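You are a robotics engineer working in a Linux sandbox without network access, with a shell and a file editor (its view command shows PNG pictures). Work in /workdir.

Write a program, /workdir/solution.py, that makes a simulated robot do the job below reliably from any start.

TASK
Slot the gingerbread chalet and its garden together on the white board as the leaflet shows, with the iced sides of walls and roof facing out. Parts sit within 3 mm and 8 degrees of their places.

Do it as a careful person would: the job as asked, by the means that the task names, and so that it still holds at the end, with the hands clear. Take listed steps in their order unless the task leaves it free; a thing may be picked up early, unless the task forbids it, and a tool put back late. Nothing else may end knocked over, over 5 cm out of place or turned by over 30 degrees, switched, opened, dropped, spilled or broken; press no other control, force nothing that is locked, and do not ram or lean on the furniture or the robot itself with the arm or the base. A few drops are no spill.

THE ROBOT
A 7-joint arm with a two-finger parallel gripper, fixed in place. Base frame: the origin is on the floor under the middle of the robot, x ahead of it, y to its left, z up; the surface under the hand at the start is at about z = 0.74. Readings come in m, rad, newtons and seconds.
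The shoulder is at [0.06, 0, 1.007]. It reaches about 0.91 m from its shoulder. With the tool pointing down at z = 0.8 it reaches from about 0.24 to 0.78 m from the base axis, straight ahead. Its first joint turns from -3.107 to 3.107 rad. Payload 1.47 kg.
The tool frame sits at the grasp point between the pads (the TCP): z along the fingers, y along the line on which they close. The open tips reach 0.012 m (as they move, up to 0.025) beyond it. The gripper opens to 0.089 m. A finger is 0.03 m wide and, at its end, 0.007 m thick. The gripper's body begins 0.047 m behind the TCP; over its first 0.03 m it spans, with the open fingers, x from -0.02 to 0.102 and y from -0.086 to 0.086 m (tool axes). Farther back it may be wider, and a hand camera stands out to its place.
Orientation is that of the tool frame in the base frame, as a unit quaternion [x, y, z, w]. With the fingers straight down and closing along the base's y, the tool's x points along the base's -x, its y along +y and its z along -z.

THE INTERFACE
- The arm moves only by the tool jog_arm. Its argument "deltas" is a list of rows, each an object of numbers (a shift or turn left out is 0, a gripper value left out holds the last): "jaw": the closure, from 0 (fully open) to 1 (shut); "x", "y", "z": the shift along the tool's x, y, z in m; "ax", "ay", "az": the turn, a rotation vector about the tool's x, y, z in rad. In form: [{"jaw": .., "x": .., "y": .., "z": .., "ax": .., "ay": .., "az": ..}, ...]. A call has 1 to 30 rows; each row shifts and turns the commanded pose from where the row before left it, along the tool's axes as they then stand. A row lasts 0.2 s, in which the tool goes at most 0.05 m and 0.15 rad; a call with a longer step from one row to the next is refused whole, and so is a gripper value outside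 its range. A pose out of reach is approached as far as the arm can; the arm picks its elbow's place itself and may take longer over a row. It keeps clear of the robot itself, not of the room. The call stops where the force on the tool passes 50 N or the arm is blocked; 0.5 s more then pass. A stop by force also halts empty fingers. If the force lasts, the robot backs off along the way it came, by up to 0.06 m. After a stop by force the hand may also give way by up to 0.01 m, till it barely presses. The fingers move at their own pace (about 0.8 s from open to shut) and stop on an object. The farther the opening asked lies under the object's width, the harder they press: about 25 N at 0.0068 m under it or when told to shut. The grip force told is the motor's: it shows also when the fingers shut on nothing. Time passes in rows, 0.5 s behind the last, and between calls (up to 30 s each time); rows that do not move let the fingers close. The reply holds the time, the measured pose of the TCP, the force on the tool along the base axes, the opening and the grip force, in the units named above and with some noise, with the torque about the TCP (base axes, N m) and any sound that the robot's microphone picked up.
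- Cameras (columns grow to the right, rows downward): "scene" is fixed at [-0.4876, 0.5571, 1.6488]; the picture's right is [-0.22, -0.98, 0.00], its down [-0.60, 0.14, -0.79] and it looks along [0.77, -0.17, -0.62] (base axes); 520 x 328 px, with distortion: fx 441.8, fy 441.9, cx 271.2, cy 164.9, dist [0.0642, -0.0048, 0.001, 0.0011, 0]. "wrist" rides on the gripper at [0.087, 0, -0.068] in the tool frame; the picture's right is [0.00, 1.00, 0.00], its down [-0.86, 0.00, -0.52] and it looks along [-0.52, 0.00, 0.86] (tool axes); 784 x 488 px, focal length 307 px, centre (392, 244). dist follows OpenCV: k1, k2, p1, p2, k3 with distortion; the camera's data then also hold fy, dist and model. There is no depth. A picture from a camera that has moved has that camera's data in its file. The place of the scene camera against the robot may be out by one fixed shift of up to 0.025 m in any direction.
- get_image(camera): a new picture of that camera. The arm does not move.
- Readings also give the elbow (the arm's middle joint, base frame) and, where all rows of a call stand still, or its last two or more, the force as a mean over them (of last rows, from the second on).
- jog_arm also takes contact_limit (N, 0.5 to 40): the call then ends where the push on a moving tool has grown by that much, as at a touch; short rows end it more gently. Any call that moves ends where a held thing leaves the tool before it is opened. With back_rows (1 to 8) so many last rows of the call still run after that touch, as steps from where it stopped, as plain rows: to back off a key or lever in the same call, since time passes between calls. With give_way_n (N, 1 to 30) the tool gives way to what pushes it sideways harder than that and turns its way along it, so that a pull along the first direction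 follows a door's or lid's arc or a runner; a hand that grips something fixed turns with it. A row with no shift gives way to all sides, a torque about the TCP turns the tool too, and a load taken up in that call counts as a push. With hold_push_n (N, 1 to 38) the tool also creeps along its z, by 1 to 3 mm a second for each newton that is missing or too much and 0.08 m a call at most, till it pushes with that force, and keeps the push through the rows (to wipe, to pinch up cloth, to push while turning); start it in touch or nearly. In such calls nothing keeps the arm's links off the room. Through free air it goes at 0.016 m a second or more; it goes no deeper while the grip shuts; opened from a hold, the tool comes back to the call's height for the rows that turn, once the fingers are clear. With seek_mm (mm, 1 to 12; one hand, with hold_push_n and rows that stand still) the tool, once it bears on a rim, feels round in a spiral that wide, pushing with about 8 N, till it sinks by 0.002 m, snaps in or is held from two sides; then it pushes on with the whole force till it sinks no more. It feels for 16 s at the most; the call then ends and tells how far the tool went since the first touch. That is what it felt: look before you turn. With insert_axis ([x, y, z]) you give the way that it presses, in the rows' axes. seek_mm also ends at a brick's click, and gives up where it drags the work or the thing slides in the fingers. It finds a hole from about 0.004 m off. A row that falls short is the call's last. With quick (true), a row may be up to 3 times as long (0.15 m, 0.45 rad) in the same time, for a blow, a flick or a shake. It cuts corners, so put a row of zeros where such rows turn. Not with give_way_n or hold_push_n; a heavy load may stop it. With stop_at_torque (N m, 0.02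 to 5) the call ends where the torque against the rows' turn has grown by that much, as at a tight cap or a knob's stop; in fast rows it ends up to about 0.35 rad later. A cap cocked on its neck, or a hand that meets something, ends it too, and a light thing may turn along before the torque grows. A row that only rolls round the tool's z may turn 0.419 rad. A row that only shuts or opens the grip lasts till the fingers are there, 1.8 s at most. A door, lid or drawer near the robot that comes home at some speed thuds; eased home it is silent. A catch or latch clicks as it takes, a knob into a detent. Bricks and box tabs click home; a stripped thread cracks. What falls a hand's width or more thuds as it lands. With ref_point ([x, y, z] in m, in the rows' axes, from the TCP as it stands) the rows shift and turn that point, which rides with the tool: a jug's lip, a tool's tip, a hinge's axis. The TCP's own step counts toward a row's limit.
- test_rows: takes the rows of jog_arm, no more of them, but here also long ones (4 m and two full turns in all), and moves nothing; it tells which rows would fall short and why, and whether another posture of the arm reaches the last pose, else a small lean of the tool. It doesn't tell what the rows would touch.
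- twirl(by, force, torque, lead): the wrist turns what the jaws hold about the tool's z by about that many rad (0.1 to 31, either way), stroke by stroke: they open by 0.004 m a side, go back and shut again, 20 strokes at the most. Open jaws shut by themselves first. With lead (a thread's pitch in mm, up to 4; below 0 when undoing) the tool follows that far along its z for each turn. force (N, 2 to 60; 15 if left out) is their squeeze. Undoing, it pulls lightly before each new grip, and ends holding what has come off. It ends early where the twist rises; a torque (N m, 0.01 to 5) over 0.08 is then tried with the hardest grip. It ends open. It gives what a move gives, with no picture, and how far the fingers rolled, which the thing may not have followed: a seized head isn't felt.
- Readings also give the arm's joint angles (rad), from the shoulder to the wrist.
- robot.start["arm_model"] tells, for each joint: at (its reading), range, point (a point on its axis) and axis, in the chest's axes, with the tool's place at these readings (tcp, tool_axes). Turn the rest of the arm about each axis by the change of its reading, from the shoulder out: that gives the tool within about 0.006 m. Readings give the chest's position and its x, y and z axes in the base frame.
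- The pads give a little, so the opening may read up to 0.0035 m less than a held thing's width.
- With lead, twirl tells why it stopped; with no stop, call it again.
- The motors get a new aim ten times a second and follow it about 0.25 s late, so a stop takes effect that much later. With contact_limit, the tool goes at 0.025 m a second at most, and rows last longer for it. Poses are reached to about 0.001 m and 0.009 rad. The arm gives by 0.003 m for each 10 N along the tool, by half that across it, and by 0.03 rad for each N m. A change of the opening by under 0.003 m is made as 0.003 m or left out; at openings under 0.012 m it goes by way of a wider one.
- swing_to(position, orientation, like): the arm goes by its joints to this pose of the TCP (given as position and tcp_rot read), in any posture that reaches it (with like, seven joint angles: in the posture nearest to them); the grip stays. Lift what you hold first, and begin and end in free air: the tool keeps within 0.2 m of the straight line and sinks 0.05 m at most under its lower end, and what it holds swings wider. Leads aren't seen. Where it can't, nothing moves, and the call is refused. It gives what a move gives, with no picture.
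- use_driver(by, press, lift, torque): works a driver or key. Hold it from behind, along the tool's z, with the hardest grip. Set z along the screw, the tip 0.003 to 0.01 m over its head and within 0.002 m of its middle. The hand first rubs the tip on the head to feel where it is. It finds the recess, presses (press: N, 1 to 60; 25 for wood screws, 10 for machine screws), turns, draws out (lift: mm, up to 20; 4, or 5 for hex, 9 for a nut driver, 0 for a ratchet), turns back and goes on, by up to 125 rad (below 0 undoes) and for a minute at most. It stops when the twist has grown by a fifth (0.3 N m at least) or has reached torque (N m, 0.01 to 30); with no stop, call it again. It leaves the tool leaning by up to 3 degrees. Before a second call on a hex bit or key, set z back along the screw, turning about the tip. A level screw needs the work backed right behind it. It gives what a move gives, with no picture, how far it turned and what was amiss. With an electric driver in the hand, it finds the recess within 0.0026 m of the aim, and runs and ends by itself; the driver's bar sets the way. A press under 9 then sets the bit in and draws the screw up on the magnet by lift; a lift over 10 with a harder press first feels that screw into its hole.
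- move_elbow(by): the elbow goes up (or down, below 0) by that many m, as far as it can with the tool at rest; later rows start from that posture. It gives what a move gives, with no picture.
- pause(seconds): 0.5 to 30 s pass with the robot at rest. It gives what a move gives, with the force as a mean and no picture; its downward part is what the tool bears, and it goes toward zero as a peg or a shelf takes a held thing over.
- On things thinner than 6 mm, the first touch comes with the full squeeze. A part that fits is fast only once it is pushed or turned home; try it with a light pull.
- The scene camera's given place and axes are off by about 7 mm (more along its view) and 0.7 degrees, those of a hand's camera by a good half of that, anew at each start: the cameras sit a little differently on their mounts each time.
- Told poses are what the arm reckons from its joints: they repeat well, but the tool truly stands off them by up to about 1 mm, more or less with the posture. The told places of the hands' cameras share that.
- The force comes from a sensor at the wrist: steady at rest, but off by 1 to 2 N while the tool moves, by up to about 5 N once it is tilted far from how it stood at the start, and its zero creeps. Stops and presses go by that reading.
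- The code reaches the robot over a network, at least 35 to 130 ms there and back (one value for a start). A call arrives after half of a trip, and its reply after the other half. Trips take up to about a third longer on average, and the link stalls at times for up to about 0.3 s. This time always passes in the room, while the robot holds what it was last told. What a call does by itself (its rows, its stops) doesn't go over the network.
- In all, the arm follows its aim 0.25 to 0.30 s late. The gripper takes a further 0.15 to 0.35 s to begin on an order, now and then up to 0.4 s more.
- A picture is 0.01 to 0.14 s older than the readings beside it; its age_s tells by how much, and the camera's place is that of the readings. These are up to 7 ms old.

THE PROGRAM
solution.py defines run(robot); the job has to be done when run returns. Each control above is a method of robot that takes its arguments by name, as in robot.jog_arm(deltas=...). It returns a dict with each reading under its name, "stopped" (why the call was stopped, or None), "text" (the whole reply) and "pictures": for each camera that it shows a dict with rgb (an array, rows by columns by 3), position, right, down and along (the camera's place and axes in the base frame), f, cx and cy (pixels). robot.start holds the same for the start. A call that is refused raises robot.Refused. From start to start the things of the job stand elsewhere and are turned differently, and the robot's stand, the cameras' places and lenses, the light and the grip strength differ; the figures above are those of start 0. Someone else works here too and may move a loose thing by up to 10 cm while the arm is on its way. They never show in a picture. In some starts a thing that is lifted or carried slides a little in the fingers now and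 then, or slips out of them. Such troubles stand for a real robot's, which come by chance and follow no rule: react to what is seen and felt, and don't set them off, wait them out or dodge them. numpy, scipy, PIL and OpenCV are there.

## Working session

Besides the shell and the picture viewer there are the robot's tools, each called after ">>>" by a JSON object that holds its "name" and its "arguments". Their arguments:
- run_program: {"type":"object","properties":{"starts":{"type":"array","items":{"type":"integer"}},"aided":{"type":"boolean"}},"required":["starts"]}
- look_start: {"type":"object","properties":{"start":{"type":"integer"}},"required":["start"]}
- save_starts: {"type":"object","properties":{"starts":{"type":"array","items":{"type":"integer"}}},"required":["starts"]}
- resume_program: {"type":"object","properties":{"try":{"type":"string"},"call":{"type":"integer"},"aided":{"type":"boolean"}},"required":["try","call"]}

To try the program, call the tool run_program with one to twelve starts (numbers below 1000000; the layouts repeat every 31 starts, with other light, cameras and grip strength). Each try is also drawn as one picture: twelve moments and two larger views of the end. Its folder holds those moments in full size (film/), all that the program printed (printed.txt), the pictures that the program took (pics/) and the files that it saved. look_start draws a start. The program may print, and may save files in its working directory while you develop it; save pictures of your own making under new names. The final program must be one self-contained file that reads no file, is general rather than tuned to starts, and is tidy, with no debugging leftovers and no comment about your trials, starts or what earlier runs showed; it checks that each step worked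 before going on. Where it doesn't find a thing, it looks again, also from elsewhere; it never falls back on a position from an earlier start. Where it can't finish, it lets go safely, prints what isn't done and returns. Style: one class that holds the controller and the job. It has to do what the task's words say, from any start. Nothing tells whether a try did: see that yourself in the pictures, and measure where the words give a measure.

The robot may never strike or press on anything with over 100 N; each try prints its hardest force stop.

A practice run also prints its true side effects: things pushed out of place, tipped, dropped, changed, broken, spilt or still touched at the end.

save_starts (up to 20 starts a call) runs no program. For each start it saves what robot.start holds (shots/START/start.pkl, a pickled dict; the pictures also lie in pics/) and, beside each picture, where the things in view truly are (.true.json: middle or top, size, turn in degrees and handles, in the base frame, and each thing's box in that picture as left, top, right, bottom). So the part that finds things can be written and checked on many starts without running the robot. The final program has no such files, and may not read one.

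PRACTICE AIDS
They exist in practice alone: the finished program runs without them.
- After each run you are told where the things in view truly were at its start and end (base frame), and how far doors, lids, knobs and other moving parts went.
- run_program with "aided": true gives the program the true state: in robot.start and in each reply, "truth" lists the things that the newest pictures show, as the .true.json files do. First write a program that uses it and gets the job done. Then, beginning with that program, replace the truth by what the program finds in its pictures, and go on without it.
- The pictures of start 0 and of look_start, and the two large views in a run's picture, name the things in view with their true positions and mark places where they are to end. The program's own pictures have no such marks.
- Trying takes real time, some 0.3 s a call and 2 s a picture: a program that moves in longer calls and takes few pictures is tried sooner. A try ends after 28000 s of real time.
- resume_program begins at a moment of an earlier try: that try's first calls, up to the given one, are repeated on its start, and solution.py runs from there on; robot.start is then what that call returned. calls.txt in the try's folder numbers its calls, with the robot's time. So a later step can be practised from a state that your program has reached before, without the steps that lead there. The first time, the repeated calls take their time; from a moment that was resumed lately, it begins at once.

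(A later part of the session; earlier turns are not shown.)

View /workdir/v/a.png

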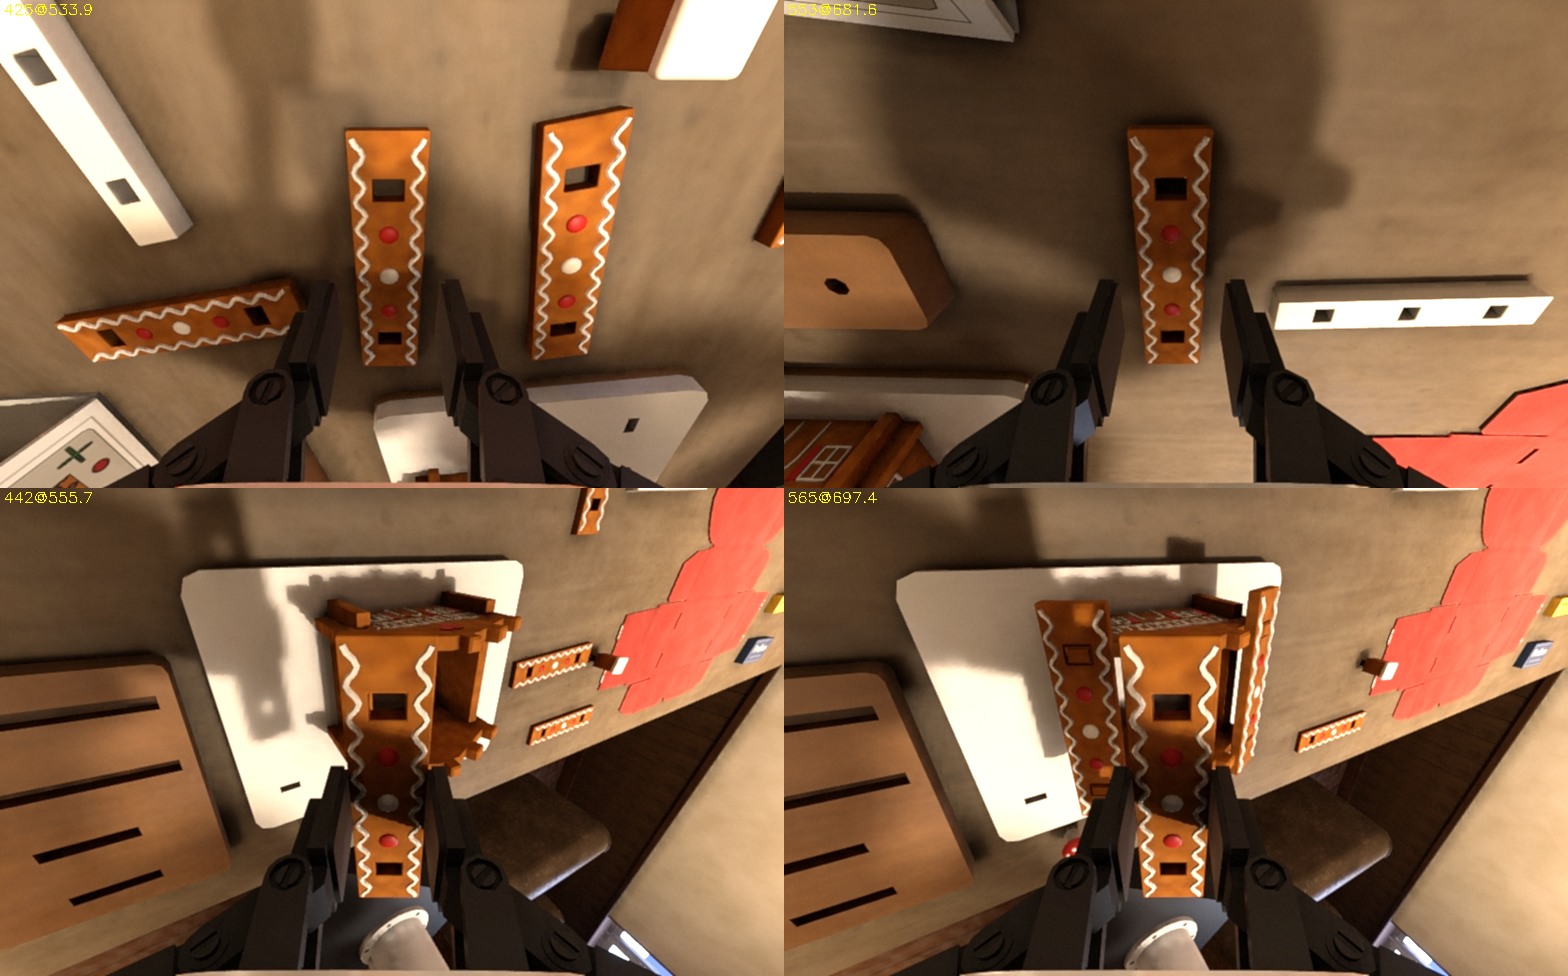

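```bash
cd /workdir && cat t38.py | head -30; cat t88.py | head -50; cat build.sh; cat src/07_kit.py
```

```text
from dev import *
import json
from pm import pics
def told(f):
    d=json.load(open(f[:-4]+'.json'));return ChaletBuilder.told_camera(d),d
s0=pickle.load(open('/workdir/shots/0/start.pkl','rb'))
mount=inv(pose(s0['position'],Rotation.from_quat(s0['tcp_rot']).as_matrix()))@ChaletBuilder.told_camera(s0['pictures']['wrist'])
if __name__=='__main__':
  for c,t,f in pics('036_start206'):
    if 1080<t<1135:
        M=told(f)[0]@inv(mount)
        print(c,t,M[:3,3].round(3),'z',M[:3,2].round(2),'chimney top in tool',(apply(inv(M),[0.351,0.360,0.880])*1000).round())
  P=[p for p in pics('036_start206') if p[0] in(934,937,950,952)]
  ims=[cv2.imread(p[2]) for p in P]
  mont([ims[0][150:370,280:500],ims[1][260:480,100:320],ims[2][230:450,390:610],ims[3][268:488,564:784]],4,'/workdir/v/a.png',1.8)
from t46 import *
BOARD[400]=(.426,.068,-94)
me=rebuild(400,'058')
print([ (p[0],p[1]) for p in me.P[-40:]])
V=[me.view(p) for p in me.P[:8]]
me.surveyed=False;me.vacant=[];me.blocked=[];me.missing=[];me.held=None
for kind in ('wall_rack','fir_rack'):
    g=new_group(kind);me.missing=[g]
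    sc,th=me.candidates(g,V,me.board.pose[:3,3],.65)[0];print(kind,sc,middle(th[-1]))
    me.adopt(g,th);me.things=without(me.things,g[:-1])
for k in range(4):
    g=new_group('plank');me.missing=[g]
    sc,th=me.candidates(g,V,me.board.pose[:3,3],.65)[0];print('plank',sc,middle(th[-1]));me.adopt(g,th)
pl=[t for t in me.things if t.kind=='plank'];me.vacant=[t.pose for t in pl];me.things=without(me.things,pl)
me.surveyed=True
for name,kind,seats in STEPS:
    if kind!='chimney':
        for s in seats: me.things.append(thing_of(kind,me.board.pose@s,me.board,s))
c=thing_of('chimney',np.eye(4))
V=[me.view(p) for p in me.P[-4:]]
t=time.time();sc,th=me.find_part(c,V,np.array([.399,.221,me.table]),.15);print(sc,middle(th[0]),th[0].pose,time.time()-t)
c.pose=th[0].pose;me.things.append(c)
mont([overlay(v,[c],3,crop=(500,400),others=without(me.things,[c])) for v in V],2,'/workdir/v/a.png',1)
pickle.dump({k:v for k,v in vars(me).items() if k not in('log','versus','view','P')},open('c400.pkl','wb'))
#!/bin/bash
# ./build.sh = with DEV lines ; ./build.sh final = stripped
cd /workdir
if [ "$1" = final ]; then cat src/*.py | grep -v '#DEV$' > solution.py; else cat src/*.py > solution.py; fi
python3 -c "import ast;ast.parse(open('solution.py').read())" && wc -l solution.py


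def handling(carrier, width, pinch, height, depths, spins, entry, guided, slides=(0,), short=0.0):
    """How a part is gripped and fitted, from millimetres.

    The fingers close to pinch under its width, reach one of the depths below the given height and may
    slide along it.  It looks the same in so many spins.  It meets its carrier at entry above its seat,
    stands by itself from guided above it on, and may be let go short of it if the fingers have no room."""
    return Record(carrier=carrier, width=width * MM, pinch=pinch * MM, point=UP * height * MM,
                  depths=np.array(depths) * MM, spins=spins, entry=entry * MM, guided=guided * MM,
                  slides=np.array(slides) * MM, short=short * MM)


HANDLING = dict(wall=handling("board", 8, 0.8, 52, (22, 13), 2, 9, 4.5),
                gable=handling("wall", 8, 0.8, 92, (33, 27), 2, 52, 20),
                plank=handling("gable", 30.7, 2.0, 8, (6.5,), 2, 9, 4.5, (0, -8, 8, -16, 16), 7),
                beam=handling("gable", 18, 1.7, 13, (6,), 2, 9, 4.5, (0, -8, 8, -16, 16), 3),
                chimney=handling("beam", 21, 1.15, 27, (14, 9), 4, 9, 4.5, (0, -8, 8)),
                red_fir=handling("board", 6, 1.05, 64, (35, 28), 2, 9, 4.5),
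                white_fir=handling("red_fir", 6, 1.05, 64, (13,), 2, 64, 25, short=16),
                toadstool=handling("board", 26, 1.6, 21.5, (11,), 24, 9, 4.5, (0, -8, 8)))
SMALL = dict(chimney=np.radians(86), toadstool=np.radians(73))
ICED, LONG, FIRS = ("wall", "gable"), ("plank", "beam"), ("red_fir", "white_fir")
FIR_RESTS = [(PI / 2, 0, 0), (0, 0, 0), (0, np.radians(105.6), 0)]
RESTS = {"plank": [(0, 0, 0)], "beam": [(0, 0, 0)], "white_fir": FIR_RESTS, "red_fir": FIR_RESTS + [(0, 0.464, 0)],
         **{kind: [(0, 0, 0), (0, tilt, 0), (PI, 0, 0)] for kind, tilt in SMALL.items()}}
LEANS = np.radians([0, 15, -15, 29, -29, 48, -48, 4, -4, 8, -8, 21, -21, 38, -38])
CELL, BRANCHES, ROOF = 2 * MM, 39 * MM, 50 * MM
TURNING, COCKED = np.radians(55), np.radians(25)
DOTS = np.array([(-21, 0, 5), (21, 0, 5)]) * MM
HOLES = dict(plank=[-GABLE_Y, GABLE_Y], beam=[0.0])
PAD_CORNER = np.array([-13, 0, 23.2]) * MM
KIT = ["wall_rack", "fir_rack", "plank", "plank", "plank", "plank", "beam", "chimney", "toadstool"]
LEAST_MERIT = dict(board=0.27, wall_rack=0.33, fir_rack=0.33, wall=0.2, gable=0.2, plank=0.2, beam=0.4, chimney=0.3,
                   red_fir=0.3, white_fir=0.3, toadstool=0.3)


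def seat(x, y, z, yaw=0.0, slope=0.0):
    return pose(np.array([x, y, z]) * MM, rot(0, slope, 0) @ rot(0, 0, yaw))


STEPS = [("side walls", "wall", [seat(s * WALL_X, HOUSE_Y, 0, s * PI / 2) for s in (-1, 1)]),
         ("gables", "gable", [seat(0, HOUSE_Y - GABLE_Y, 0), seat(0, HOUSE_Y + GABLE_Y, 0, PI)]),
         *[(f"{row} roof planks", "plank", [seat(s * x, HOUSE_Y, z, PI / 2, s * PITCH) for s in (-1, 1)])
           for row, (x, z) in zip(("lower", "upper"), PEGS)],
         ("ridge beam", "beam", [seat(0, HOUSE_Y, RIDGE_Z, PI / 2)]),
         ("chimney", "chimney", [seat(0, HOUSE_Y, RIDGE_Z + 13)]),
         ("red-dotted fir halves", "red_fir", [seat(s * 97, -62, 0) for s in (-1, 1)]),
         ("white-dotted fir halves", "white_fir", [seat(s * 97, -62, 0, PI / 2) for s in (-1, 1)]),
         ("toadstool", "toadstool", [seat(36, -72, 0)])]
PARKING = [seat(0, y, 0) for y in (-67.5, 22.5, 67.5)]
NUDGES = np.array([(0, 0, 0), (1, 0, 0), (-1, 0, 0), (0, 0.9, 0), (0, -0.9, 0), (0, 0, 1), (0, 0, -1), (2, 0, 0),
                   (-2, 0, 0)]) * [MM, MM, 0.011]


def middle(thing):
    return apply(thing.pose, thing.shape.middle)


def cloud(things):
    return np.vstack([apply(t.pose, t.shape.points) for t in things] + [np.zeros((0, 3))])


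def same(one, other):
    """Whether two sightings are of one thing."""
    return one.kind == other.kind and norm(middle(one) - middle(other)) < 7 * MM


def ends_agree(kind, fit):
    """Whether the edges across a long thing fit too; those along it would do so wherever it had slid lengthwise."""
    return fit.crosswise >= (1.25 - fit.support if kind in RACKS else 0.55 if kind in LONG else 0.0)


def lifted(M, height):
    """The pose moved along its own z."""
    return M @ pose(UP * height)


def spins(kind):
    count = HANDLING[kind].spins
    return [rot(0, 0, 2 * PI * k / count) for k in range(count)]


def new_group(kind):
    """A thing with all that it holds at the outset; the thing itself comes last."""
    root = thing_of(kind, np.eye(4))
    return [thing_of(part, seat(*at), root, seat(*at)) for part, *at in RACKS.get(kind, [])] + [root]


def layouts(group):
    """The ways in which a group may be met on the table, each a list of things in a level frame."""
    root = group[-1]
    return [moved(group, resting(root.kind, rot(turn)).pose @ inv(root.pose))
            for turn in RESTS.get(root.kind, [(0, 0, 0)])[:2]]


def beyond(outline, point):
    """How far a point lies outside an outline, seen from above; below zero inside it."""
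    return -cv2.pointPolygonTest(outline, (float(point[0]), float(point[1])), True)


def outline_gap(thing, points):
    """How near the points come to the thing, seen from above."""
    outline = cv2.convexHull(cloud([thing])[:, :2].astype(np.float32))
    near = points[norm(level(points - middle(thing))) < thing.shape.radius + 0.05][::3]
    return min((beyond(outline, point) for point in near), default=0.05)


def slot_darkness(board, view):
    """How much darker than their surroundings the board's slots look at this pose."""
    slots = np.array([(s * x, y + dy, -1) for s in (-1, 1) for x, y, reach in ((WALL_X, HOUSE_Y, 18), (97, -62, 0))
                      for dy in (-reach, 0, reach)]) * MM
    shade = [np.log(pixels(view.smooth, project(view, apply(board, slots + offset))[0], 1) + 5)
             for offset in ([0, 0, 0], [0.016, 0.008, 0])]
    return np.mean(shade[1] - shade[0])


def icing_on(part, side, views, others):
    """On how many samples a face of a wall, gable or plank is seen, and whether it is piped with icing."""
    u, v = (w.ravel() for w in np.meshgrid(np.arange(-30, 30.1, 1.5), np.arange(-13.5, 13.6, 1.3)))
    if part.kind == "plank":
        points, normal, contrast = np.c_[u, v, np.full(u.size, 8.3)], UP, 2.5
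    else:
        points, normal, contrast = np.c_[u, np.full(u.size, side * 4.3), 30 + 1.15 * v], np.array([0, side, 0]), 1.8
    points, best = apply(part.pose, points * MM), (0, False)
    for view in views:
        facing = unit(view.camera[:3, 3] - points) @ part.pose[:3, :3] @ normal > 0.25
        shown = facing & in_sight(view, points, [part] + others)
        if shown.sum() > best[0]:
            blue = pixels(view.smooth, project(view, points[shown])[0], 2) + 8
            best = (int(shown.sum()), np.percentile(blue, 93) > contrast * np.percentile(blue, 25))
            icing_on.last = np.percentile(blue, 93) / np.percentile(blue, 25)  #DEV
    return best


def iced_side(part, views, others):
    """The side of a wall's or gable's y on which its icing is, or 0 if the views don't tell."""
    (count, iced), side = max((icing_on(part, side, views, others), side) for side in (-1, 1))
    return 0 if count < 680 else side if iced else -side


def upward(part):
    """The way in which a part is lifted: square to the face of a plank or beam, else straight up."""
    return part.pose[:3, 2] if part.kind in LONG else UP


def branch_grips(fir):
    """The ways to take a lying fir by the tips of its middle branches; best are those that can stand it up."""
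    for spin, side, slant in itertools.product(spins(fir.kind), (-1, 1), np.radians([30, 38, 46, 54, 62, 75, 90])):
        R = rot(-slant, 0, 0) @ downward(-side * PI / 2)
        corner = np.array([0, -2.3, np.interp(slant, np.radians([30, 62, 75, 90]), [21, 25.5, 29, 46])]) * MM
        M = fir.pose @ pose(R=spin) @ pose(corner - R @ [-side * 15.2 * MM, 0, tip_length(BRANCHES)], R)
        if M[2, 2] < -0.45:
            yield 1 + 6 * (slant - 0.8) ** 2 if slant < 1.2 else 8, M, BRANCHES


def face_grips(fir):
    """The ways to take a fir that stands, on its foot or on its side; best are those that can stand it upright."""
    width = HANDLING[fir.kind].width
    for spin, pitch, bite in itertools.product(spins(fir.kind), np.radians(np.arange(-150, 151, 10)), (2, -5)):
        R = fir.pose[:3, :3] @ spin @ downward(0) @ rot(0, pitch, 0)
        if abs(R[2, 1]) < 0.25 and R[2, 2] < -0.5:
            M = pose(apply(fir.pose, UP * 28 * MM) + (bite * MM - tip_length(width)) * R[:, 2], R)
            yield 3 * (1 + R[2, 2]) + (bite < 0) + (pitch ** 2 if abs(pitch) < 1.1 else 8), M, width


def outline_grips(fir):
    """The ways to lift a lying fir by the tips of a pair of branches or by its foot and its top, askew if need be."""
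    points, foot = cloud([fir]), -9 * (fir.kind == "red_fir")
    pairs = [[(-x, 0, z), (x, 0, z)] for x, z in FIR_SIDE[1:6:2]] + [[(x, 0, foot), (x, 0, 64)] for x in (-6, 6)]
    holds = [(0, s * MM) for s in (0, 5, -5, 10, -10)]
    holds += [(s * np.radians(pitch), s * 15.2 * MM) for pitch in (15, 30, 45, 55) for s in (1, -1)]
    for ends, side, share, (pitch, slide) in itertools.product(apply(fir.pose, np.array(pairs) * MM), (-1, 1),
                                                               (1, 0.5, 0), holds):
        line = side * unit(ends[1] - ends[0])
        askew = abs(line[2]) * (1 - share)
        if abs(line[2]) < 0.6 and (share == 1 or askew > 0.05):
            y = unit(line * [1, 1, share])
            down = unit(y[2] * y - UP)
            R = np.c_[np.cross(y, down), y, down] @ rot(0, pitch, 0)
            tips = ends.mean(0) + (np.ptp(ends @ down) / 2 + 2.3 * MM) * down + slide * R[:, 0]
            along, across, beyond_tips = ((points - tips) @ R).T
            across = across[(abs(along) < 17 * MM) & (beyond_tips < MM)]
            width = np.ptp(across)
            if width < np.ptp(ends @ y) + 6 * MM * askew + MM:
                M = pose(tips + (across.min() + width / 2) * y - tip_length(width) * R[:, 2], R)
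                yield 8 + abs(width - 0.045) / 0.01 + 2 * pitch ** 2 + abs(slide) / 0.015 + 5 * askew, M, width


def grips(part):
    """The ways to take a part so that it can be fitted, each as cost, tool pose and width.

    From overhead the camera would not see the toadstool's peg.  The hand rolls to meet a leaning chimney's faces."""
    way, most_roll = HANDLING[part.kind], 0.65 if part.kind == "chimney" else 0.2
    point, tip = apply(part.pose, way.point), tip_length(way.width)
    for spin, pitch in itertools.product(spins(part.kind), np.radians(np.arange(-70, 71, 10))):
        R = part.pose[:3, :3] @ spin @ downward(0) @ rot(0, pitch, 0)
        x, y, z = upward(part) @ R
        if abs(y) > most_roll or R[2, 2] > -0.45 or (abs(pitch) > 0.4 and part.kind not in SMALL):
            continue
        for (rank, depth), slide in itertools.product(enumerate(way.depths), way.slides):
            bite = (depth - slide * x - 15.5 * MM * abs(x)) / -z
            if bite > 4 * MM or (bite > 0 and part.kind not in SMALL):
                cost = 3 * pitch ** 2 + 2 * abs(pitch) + 3 * (1 + z) + 10 * y ** 2
                cost += 0.3 * rank + abs(slide) / 0.025 + 8 * (part.kind == "toadstool" and pitch > 0.1)
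                yield cost, pose(point + (bite - tip) * R[:, 2] - slide * R[:, 0], R), way.width


def long_grips(part):
    """The ways to lift a plank or beam, square to one of its faces or else with a hand that is more upright."""
    size, depth = np.ptp(part.shape.points, axis=0), HANDLING[part.kind].depths[0]
    pitches = np.radians([0, 25, -25, 40, -40, 55, -55])
    for roll, spin, pitch in itertools.product((0, 1, -1), spins(part.kind), pitches):
        width, height = size[1:][::-1 if roll else 1]
        face = part.pose @ pose(part.shape.middle, rot(roll * PI / 2, 0, 0) @ spin) @ pose(UP * (height / 2 - depth))
        R = downward(0) @ rot(0, pitch, 0)
        steepness = -face[2, :3] @ R[:, 2]
        if steepness > (max(face[2, 2] + 0.05, 0.7) if pitch or roll and face[2, 2] < 0.7 else 0.45):
            corner = R @ [-15.5 * MM * np.sign(pitch), 0, tip_length(width)]
            for slide, rise in itertools.product(np.arange(-48, 49, 12) * MM, (0, 2)):
                cost = (slide / 0.025) ** 2 + 2 * rise + 3 * abs(pitch) + 4 * abs(roll) + 6 * (1 - steepness)
                yield cost, face @ pose([slide, 0, rise * MM] - corner, R), width


def small_grips(part):
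    """The ways to lift the chimney or the toadstool however it lies; in a tight spot a shallow hold has to do."""
    points, centre, lying = cloud([part]), middle(part), abs(part.pose[2, 2]) < 0.7
    deep = itertools.product(np.radians([0, 15, -15, 25, 40, 55]), [(11, 0, 0), (11, 4, 0), (11, 2, -7), (11, 2, 7)])
    shallow = itertools.product(np.radians([0, 15, -15, 28, -28, 40, 55]), [(4, 0, 0), (4, 0, -10), (4, 0, 10)])
    for heading, (pitch, (depth, rise, slide)) in itertools.product(np.arange(36) * PI / 18, [*deep, *shallow]):
        R = downward(heading) @ rot(0, pitch, 0)
        across = (points - centre) @ R[:, 1]
        width = np.ptp(across)
        tips = centre + R @ [slide * MM, across.min() + width / 2, depth * MM]
        tips[2] = max(tips[2], points[:, 2].min() + (1.8 + 15.5 * abs(R[2, 0])) * MM) + rise * MM
        askew = (R[:, 1] @ part.pose[:3, 2 if lying else 0]) ** 2
        cost = 2 * pitch ** 2 + rise / 4 + abs(slide) / 7 + 1.5 * askew * lying + 12 * askew * (1 - askew)
        yield cost + 0.7 * (11 - depth), pose(tips - tip_length(width) * R[:, 2], R), width


def rough_grips(part):
    """The ways to lift a loose part at all, each as cost, tool pose and width."""
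    if part.kind in FIRS:
        return itertools.chain(face_grips(part), branch_grips(part), outline_grips(part))
    return long_grips(part) if part.kind in LONG else small_grips(part) if part.kind in SMALL else ()


def laying(take):
    """The pose over a free spot in which a part is let go, and the one in which it then stays.

    A fir is stood up if the grip allows, or else falls flat; so does a plank or beam that is tipped off its edge.
    A small part that stands on its head is tipped over, the way that leaves the hand more room."""
    kind, R = take.part.kind, take.part.pose[:3, :3]
    if kind in LONG and abs(take.grip[2, 1]) > 0.5:
        return shifted(resting(kind, rot(-0.8 * take.grip[2, 1], 0, 0)).pose, UP * 4 * MM), resting(kind).pose
    if kind in LONG or (kind in FIRS and take.width < BRANCHES + MM and take.grip[2, 2] < -0.45):
        R = np.eye(3)
    elif kind in FIRS:
        axis, slope = np.copysign(1, R[2, 1]) * unit(np.cross(R[:, 1], UP)), np.arccos(min(abs(R[2, 1]), 1.0))
        return [resting(kind, rot(axis * turn) @ R).pose for turn in (max(0.0, slope - 1.1), slope)]
    elif R[2, 2] < -0.5:
        R = rot(np.copysign(1, 0.3 - R[2] @ take.grip[0, :3]) * R @ take.grip[1, :3]) @ R
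    return resting(kind, R).pose, resting(kind, R).pose


def steep(take):
    """Whether a small part would be seen so much from the side that its distance is hard to tell."""
    return take.part.kind in SMALL and take.grip[2, 2] > -0.9


def turning_grips(plank):
    """The ways to take a plank, leaning far over and with a corner of the pads, so that it can be turned over."""
    for spin in spins("plank"):
        R = spin @ downward(PI) @ rot(0, TURNING, 0)
        yield 0.0, plank.pose @ pose(spin @ [-0.025, 0, 0.0046] - R @ PAD_CORNER, R), HANDLING["plank"].width


def turning_path(spot):
    """Tool poses that stand such a plank on its far end, past upright, and let it pivot in the pads until it lies."""
    slopes, pitches = np.linspace(PI - 2 * TURNING, 0.2, 6), np.linspace(-TURNING, -0.43, 6)
    return [spot @ pose(np.array([0.09 * np.cos(slope) - 0.065, 0, 0.09 * np.sin(slope) + 0.004]) - R @ PAD_CORNER, R)
            for slope, pitch in zip(slopes, pitches) for R in [downward(PI) @ rot(0, pitch, 0)]]


def squared(grip, kind):
    """A part's pose in the hand once the pads have lined it up."""
    normal = max((grip[:3, :3] @ spin[:, 1] for spin in spins(kind)), key=lambda n: n[1])
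    if normal[1] < 0.97:
        return grip
    R = rot(np.cross(normal, [0, 1, 0])) @ grip[:3, :3]
    point = HANDLING[kind].point
    return pose(apply(grip, point) * [1, 0, 1] - R @ point, R)
```

```bash
cd /workdir && cat src/05_vision.py
```

```text
def make_view(picture, camera, hand=None, opening=FULL):
    """A picture with its camera's pose; what the fingers hide is marked as unseen."""
    rgb, f, centre = picture["rgb"], picture["f"], np.array([picture["cx"], picture["cy"]])
    if picture.get("dist") is not None:
        lens = np.array([[f, 0, centre[0]], [0, picture.get("fy", f), centre[1]], [0, 0, 1]])
        rgb = cv2.undistort(rgb, lens, np.array(picture["dist"], float))
    view = Record(rgb=rgb, camera=camera, f=f, centre=centre, looks=None,
                  smooth=cv2.GaussianBlur(rgb.astype(np.float32), (0, 0), 0.6))
    hidden = np.zeros(rgb.shape[:2], np.uint8)
    for box in hand_boxes(opening)[:8] if hand is not None else ():
        corners = project(view, apply(hand, list(itertools.product(*box.T))))[0]
        cv2.fillConvexPoly(hidden, cv2.convexHull(np.round(corners).astype(np.int32)), 1)
    hidden[[0, -1]] = hidden[:, [0, -1]] = 1
    view.seen = cv2.dilate(hidden, np.ones((5, 5), np.uint8)) == 0
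    return view


def project(view, points):
    q = apply(inv(view.camera), points)
    depth = np.maximum(q[..., 2], 1e-3)
    return view.f * q[..., :2] / depth[..., None] + view.centre, depth


def pixels(image, uv, *channel):
    """The nearest pixels; places off the picture give its rim."""
    column, row = (np.clip(uv[..., k] + 0.5, 0, image.shape[1 - k] - 1).astype(np.int32) for k in (0, 1))
    return image[(row, column, *channel)]


def unhidden(eye, points, things):
    """Which of the points have a free line to the eye."""
    free, rays = np.ones(len(points), bool), unit(points - eye)
    for thing in things:
        back = inv(thing.pose)
        near = free & (norm(np.cross(rays, apply(thing.pose, thing.shape.middle) - eye)) < thing.shape.radius + MM)
        for solid in thing.shape.solids if near.any() else ():
            free[near] &= ~blocked(solid, apply(back, eye), apply(back, points[near]))
    return free


def in_sight(view, points, things):
    """Which of the points the view shows, with these things in the way."""
    return pixels(view.seen, project(view, points)[0]) & unhidden(view.camera[:3, 3], points, things)


def visible_edges(view, things, others=()):
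    """Samples of the edges that the view shows: point, direction, and the outward normal if on an outline."""
    eye = view.camera[:3, 3]
    e = np.vstack([t.shape.edges @ t.pose[:3, :3].T + np.outer([1, 0, 0, 0], t.pose[:3, 3]) for t in things])
    sight = unit(eye - e[:, 0])
    front = (sight[:, None] * e[:, 2:]).sum(2) > 0
    outline, normal, corner = front[:, 0] != front[:, 1], np.cross(sight, e[:, 1]), e[:, 2] + e[:, 3]
    keep = (outline | (front.all(1) & ((e[:, 2] * e[:, 3]).sum(1) < 0.6))) & (norm(normal) > 0.25)
    keep[keep] = in_sight(view, (e[:, 0] + 0.1 * MM * corner)[keep], list(things) + list(others))
    outward = unit(normal) * (np.sign((normal * corner).sum(1)) * outline)[:, None]
    return e[keep, 0], e[keep, 1], outward[keep]


def edge_matches(view, points, directions, width):
    """The strongest colour steps across each edge, within a width in metres or a few pixels."""
    uv, depth = project(view, points)
    along = unit(project(view, points + 0.1 * MM * directions)[0] - uv)
    across = along[:, ::-1] * [-1, 1]
    reach = float(np.clip(width * view.f / np.median(depth), 2.0, 30.0))
    steps = np.arange(-np.ceil(reach) - 1, np.ceil(reach) + 1.1, 0.5)
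    line = uv[:, None] + steps[:, None] * across[:, None]
    profile = sum(cv2.remap(view.smooth, (line + s * along[:, None]).astype(np.float32), None, cv2.INTER_CUBIC)
                  for s in (-1.0, 0.0, 1.0)) / 3
    change = profile[:, 2:] - profile[:, :-2]
    grey = change.mean(2)
    slope = np.sqrt(grey ** 2 + 2 * ((change - grey[..., None]) ** 2).sum(2))
    a, b, c = slope[:, :-2], slope[:, 1:-1], slope[:, 2:]
    strength = b / (profile[:, 2:-2].mean(2) + 40) * (b > a) * (b >= c) * pixels(view.seen, line[:, 2:-2])
    offset = steps[2:-2] + 0.25 * (a - c) / np.minimum(a - 2 * b + c, -1e-6)
    best = np.argsort(-strength, 1)[:, :4]
    strength, offset = np.take_along_axis(strength, best, 1), np.take_along_axis(offset, best, 1)
    return Record(across=across, reach=reach, weight=np.clip((strength - 0.025) / 0.1, 0, 1),
                  found=(uv * across).sum(1)[:, None] + np.clip(offset, -99, 99))


def moved(things, change):
    return [thing_of(t.kind, change @ t.pose) for t in things]


def fit_edges(things, frame, views, spread, widths, others=()):
    """Moves the things together with a frame until their edges lie on those in the views.

    The spread says how far each of the frame's six coordinates is expected to be off.  Outlines may look
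    a little swollen or shrunk, which must not be taken for nearness."""
    now, swell, stiffness = frame, 0.0, np.diag(np.r_[spread, 0.3 * MM] ** -2.0)
    information, hits = stiffness, []
    for width in widths:
        sets = []
        for view in views:
            points, directions, outward = visible_edges(view, moved(things, now @ inv(frame)), others)
            if len(points) >= 8:
                sorts = np.c_[norm(outward) > 0, np.abs(directions @ now[:3, 1]) > 0.7]
                match = edge_matches(view, points + swell * outward, directions, width)
                sets.append((view, apply(inv(now), points), outward @ now[:3, :3], sorts, match))
        for narrowing in (0.6, 0.5, 0.4, 0.3, 0.25, 0.25):
            information, pull, hits = stiffness.copy(), -stiffness @ np.r_[untwist(inv(frame) @ now), swell], []
            for view, local, side, sorts, match in sets:
                uv, depth = project(view, apply(now, local + swell * side))
                miss = match.found - (uv * match.across).sum(1)[:, None]
                sigma = max(narrowing * match.reach, 0.55)
                weight = match.weight * np.exp(-0.5 * (miss / sigma) ** 2)
                hits.append(np.c_[weight.max(1) > 0.1, sorts])
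                weight /= (weight.sum(1, keepdims=True) + 0.25) * sigma ** 2 * 4
                slope = np.c_[view.f * match.across, -((uv - view.centre) * match.across).sum(1)] / depth[:, None]
                slope = slope @ view.camera[:3, :3].T @ now[:3, :3]
                slope = np.c_[slope, np.cross(local, slope), (slope * side).sum(1)]
                information += slope.T @ (slope * weight.sum(1)[:, None])
                pull += slope.T @ (weight * miss).sum(1)
            step = np.linalg.solve(information, pull)
            now, swell = now @ twist(step[:6]), swell + step[6]
    hit, outline, crosswise = np.vstack(hits + [np.zeros((0, 3), bool)]).T
    return Record(frame=now, change=now @ inv(frame), covariance=np.linalg.inv(information)[:6, :6],
                  swell=swell,  #DEV
                  count=int(outline.sum()), support=hit[outline].sum() / (outline.sum() + 3),
                  crosswise=hit[crosswise].sum() / (crosswise.sum() + 1))


def hand_eye(sightings, board):
    """The camera's error on its mount and the board's pose, from (told camera, fit of the board) pairs."""
    wobble = np.diag(np.square([0.5 * MM] * 3 + [0.002] * 3))
    weights = [np.linalg.cholesky(np.linalg.inv(fit.covariance + wobble)).T for _, fit in sightings]

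    def misfit(x):
        rows = [w @ untwist(inv(told @ twist(x[:6]) @ fit.seen) @ board @ twist(x[6:]))
                for w, (told, fit) in zip(weights, sightings)]
        return np.r_[np.concatenate(rows), x[:3] / 0.01, x[3:6] / 0.02, x[9:11] / 0.001]

    x = least_squares(misfit, np.zeros(12), loss="soft_l1", f_scale=2.0, x_scale=MM).x
    return twist(x[:6]), board @ twist(x[6:]), np.abs(misfit(x)[:-8]).reshape(-1, 6).max(1)


def chroma(rgb):
    tone = np.log(rgb + 5.0)
    return tone[..., :2] - tone[..., 1:]


def white_of(view):
    """The tint of the brightest things in a view that holds the board."""
    blue = view.smooth[..., 2]
    return np.median(chroma(view.smooth[blue >= np.percentile(blue, 92)]), 0)


def read_colours(view, white):
    """Notes how much each pixel looks like each of the materials."""
    def ramp(x, low, high):
        return np.clip((x - low) / (high - low), 0, 1)

    rgb = cv2.GaussianBlur(view.smooth, (0, 0), 0.7)
    a, b = np.moveaxis(chroma(rgb) - white, 2, 0)
    view.looks = np.dstack([ramp(a + b, 0.8, 1.1) * ramp(b, 0.22, 0.42),
                            ramp(a + b, 0.3, 0.14) * ramp(rgb.mean(2), 45, 80),
                            ramp(b - a, 0.45, 0.85),
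                            ramp(a - b, 0.35, 0.65) * ramp(rgb[..., 0], 35, 65),
                            ramp(a + b, 0.42, 0.55) * ramp(a + b, 1.05, 0.85)]).astype(np.float32)
    view.looks[~view.seen] = -1
    return view


def discounting(view, things):
    """The view with no say on a colour wherever one of the things accounts for that colour."""
    looks = view.looks.copy()
    for thing in things:
        uv, depth = project(view, apply(thing.pose, thing.shape.edges[:, 0]))
        if depth.min() > 0.02:
            covered = cv2.fillConvexPoly(np.zeros(looks.shape[:2], np.uint8), cv2.convexHull(uv.astype(np.int32)), 1)
            covered = cv2.dilate(covered, np.ones((4, 4), np.uint8)) > 0
            for colour in set(thing.shape.face_colours):
                looks[covered, colour] = -1
    return Record(**dict(vars(view), looks=looks))


def spread_out(rows, count):
    """So many of the rows, taken evenly from all of them."""
    return rows[(np.arange(min(count, len(rows))) * 0.6180339887 % 1 * len(rows)).astype(int)]


def probes(things, count, margin):
    """Points that should show a material's colour, and points just off the edges that should not."""
    inner, outer = [], []
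    for t in things:
        R, f, e = t.pose[:3, :3].T, t.shape.faces, t.shape.edges[t.shape.outer]
        inner.append(np.c_[apply(t.pose, f[:, 0]), f[:, 1] @ R, f[:, 1] @ R, t.shape.face_colours])
        halo = e[:, 0] + margin * unit(e[:, 2] + e[:, 3])
        outer.append(np.c_[apply(t.pose, halo), e[:, 2] @ R, e[:, 3] @ R, t.shape.edge_colours[t.shape.outer]])
    inner, outer = np.vstack(inner), np.vstack(outer)
    return spread_out(inner[inner[:, 5] > -0.5], count), spread_out(outer, count)


def colour_score(samples, frames, views, hiding=None):
    """How well the colours in the views agree with the probes, for each of many frames."""
    totals = np.zeros((2, 2, len(frames)))
    for view in views:
        relative = (inv(view.camera) @ frames).astype(np.float32)
        eyes = -np.einsum("kij,ki->kj", relative[:, :3, :3], relative[:, :3, 3])
        for total, rows, is_halo in zip(totals, samples, (False, True)):
            q = relative[:, :3, :3] @ rows[:, :3].T.astype(np.float32) + relative[:, :3, 3:]
            uv = np.moveaxis(view.f * q[:, :2] / np.maximum(q[:, 2:], 1e-3), 1, 2) + view.centre
            front = [eyes @ n.T > (rows[:, :3] * n).sum(1) for n in (rows[:, 3:6], rows[:, 6:9])]
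            colours = rows[:, 9].astype(int)
            value = pixels(view.looks, uv, colours)
            used = (front[0] != front[1] if is_halo else front[0]) & (value >= 0)
            if hiding is not None:
                used[0] &= in_sight(view, apply(frames[0], rows[:, :3] + 0.2 * MM * rows[:, 3:6]), hiding[is_halo])
            weight = used * np.array([1, 0.5, 1, 1, 0.2])[colours]
            total += (weight * value).sum(1), weight.sum(1)
    (shown, inner), (spilt, outer) = totals
    doubt = 0.08 * len(samples[0])
    return shown / (inner + doubt) - (spilt + 0.25 * doubt) / (outer + 0.5 * doubt)


def colour_scores(samples, frames, views, hiding=None):
    batches = (frames[k:k + 3000] for k in range(0, len(frames), 3000))
    return np.concatenate([colour_score(samples, batch, views, hiding) for batch in batches])


def level_frames(places, yaws):
    frames = np.tile(np.eye(4), (len(places), len(yaws), 1, 1))
    frames[..., :3, :3] = Rotation.from_rotvec(np.outer(yaws, UP)).as_matrix()
    frames[..., :3, 3] = places[:, None]
    return frames.reshape(-1, 4, 4)


def grid_around(centre, radius, step):
    span = np.arange(-radius, radius + step / 2, step)
    return centre + np.stack(np.meshgrid(span, span, [0.0]), -1)[:, :, 0]


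def seeds(thing, views, centre, radius, step):
    """Places over which the views show a patch of the thing's colours that is not much wider than the thing."""
    places = grid_around(centre, radius, step)
    points = apply(thing.pose, thing.shape.points)
    lift = UP * (points[:, 2].max() - min(np.ptp(points[:, 2]) / 2, 8 * MM))
    wide = int((np.sort(np.ptp(points, axis=0))[1] * 1.4 + 12 * MM) / step) | 1
    colours = [RED] if RED in thing.shape.face_colours else list(set(thing.shape.face_colours))
    votes, count = 0.0, 0.5
    for view in views:
        value = pixels(view.looks, project(view, places + lift)[0])[..., colours]
        patch = cv2.morphologyEx(np.maximum(value, 0), cv2.MORPH_TOPHAT, np.ones((wide, wide), np.uint8))
        votes = votes + cv2.blur(np.atleast_3d(patch).max(2), (3, 3))
        count = count + (value >= 0).all(2)
    share = (votes / count * (norm((places - SHOULDER)[..., :2]) < 0.91) * (norm(places - centre) < radius)).ravel()
    return places.reshape(-1, 3)[np.argsort(-share)[:min(2000, int((share > 0.2).sum()))]]


def colour_search(things, views, centre, radius, step, turns, keep):
    """Likely level frames for things that are given in such a frame, the best first."""
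    anchor = apply(things[0].pose, things[0].shape.middle)
    if len(things) > 1 and radius < 0.2:
        anchor, places = things[-1].pose[:3, 3], grid_around(centre, radius, step).reshape(-1, 3)
        places = places[norm(places - centre) < radius]
    else:
        places = seeds(things[0], views, centre, radius, step)
    if not len(places):
        return []
    centring = pose(anchor * [-1, -1, 0])
    samples = probes(moved(things, centring), 70, 1.3 * step)
    turn_step = min(1.3 * step / norm(samples[1][:, :2]).max(), PI / 8)
    frames = level_frames(places, np.arange(0, 2 * PI / turns, turn_step))
    score = colour_scores(samples, frames, views)
    nudges = level_frames(grid_around(np.zeros(3), step, step / 2).reshape(-1, 3), np.linspace(-1, 1, 5) * turn_step)
    samples, found = probes(moved(things, centring), 200, step), []
    while len(found) < keep and score.max() > 0.12:
        best = frames[score.argmax()]
        near = best @ nudges
        found.append(near[colour_score(samples, near, views).argmax()] @ centring)
        angle = np.arctan2(frames[:, 1, 0], frames[:, 0, 0]) - np.arctan2(best[1, 0], best[0, 0])
        score[(norm(frames[:, :2, 3] - best[:2, 3]) < max(3 * step, 0.35 * things[0].shape.radius))
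              & (np.abs(wrap(angle * turns)) < turns * 0.5)] = 0
    return found


def merit(things, views, others, fit):
    """Edges and colours taken together: about 0.5 or more for a thing that is really there.

    A rack may have much the colour of the table; then its edges alone speak for it."""
    if things[-1].kind == "board":
        things, others = things[-1:], list(things[:-1]) + list(others)
    hiding = [list(things) + list(others), list(others)]
    margin = 3.5 * np.median([project(v, things[0].pose[:3, 3])[1] / v.f for v in views])
    score = fit.support * colour_score(probes(things, 250, max(margin, 3 * MM)), np.eye(4)[None], views, hiding)[0]
    return max(score, fit.support + fit.crosswise - 1) if things[-1].kind in RACKS else score


def colour_share(thing, views, others):
    """How much of what the views show of a thing has the colours that it should have."""
    points, normals = np.moveaxis(thing.shape.faces, 1, 0)
    points, normals = apply(thing.pose, points + 0.2 * MM * normals), normals @ thing.pose[:3, :3].T
    looks = []
    for view in views:
        shown = ((unit(view.camera[:3, 3] - points) * normals).sum(1) > 0.2) & in_sight(view, points, [thing] + others)
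        looks += list(pixels(view.looks, project(view, points[shown])[0], thing.shape.face_colours[shown]))
    return sum(looks) / max(len(looks), 1)


def thing_of(kind, M, base=None, seat=None):
    """A thing at a pose; base is the rack or board that it is slotted into, at its seat."""
    return Record(kind=kind, shape=SHAPES[kind], pose=M, base=base, seat=seat, face_down=False, faintness=0.0)


def resting(kind, R=np.eye(3)):
    """The part turned like that, with its middle over the origin and its lowest point at height zero."""
    shift = -R @ SHAPES[kind].middle
    shift[2] = -(SHAPES[kind].points @ R[2]).min()
    return thing_of(kind, pose(shift, R))


def detect(layout, views, centre, radius, others, keep, loose_height, hints=()):
    """Where the things of the layout, which keep together, may stand: (merit, frame), the best first.

    The frames given as hints are tried along with those that the colours suggest."""
    step = np.clip(layout[0].shape.radius / 9, 4 * MM, 12 * MM)
    turns = 2 if layout[0].kind in ("plank", "beam", "board") and len(layout) == 1 else 1
    if layout[0].kind in ("chimney", "toadstool") and layout[0].pose[2, 2] > 0.99:
        turns = 4 if layout[0].kind == "chimney" else 16
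    views, found = [discounting(view, others) for view in views], []
    for frame in [*hints, *colour_search(layout, views, centre, radius, step, turns, keep)]:
        things = moved(layout, frame)
        fit = fit_edges(things, frame, views, [step, step, loose_height, 0.004, 0.004, 0.1],
                        [step, step / 2, 1.5 * MM], others)
        found.append((merit(moved(things, fit.change), views, others, fit), fit.frame))
    return sorted(found, key=lambda entry: -entry[0])
```

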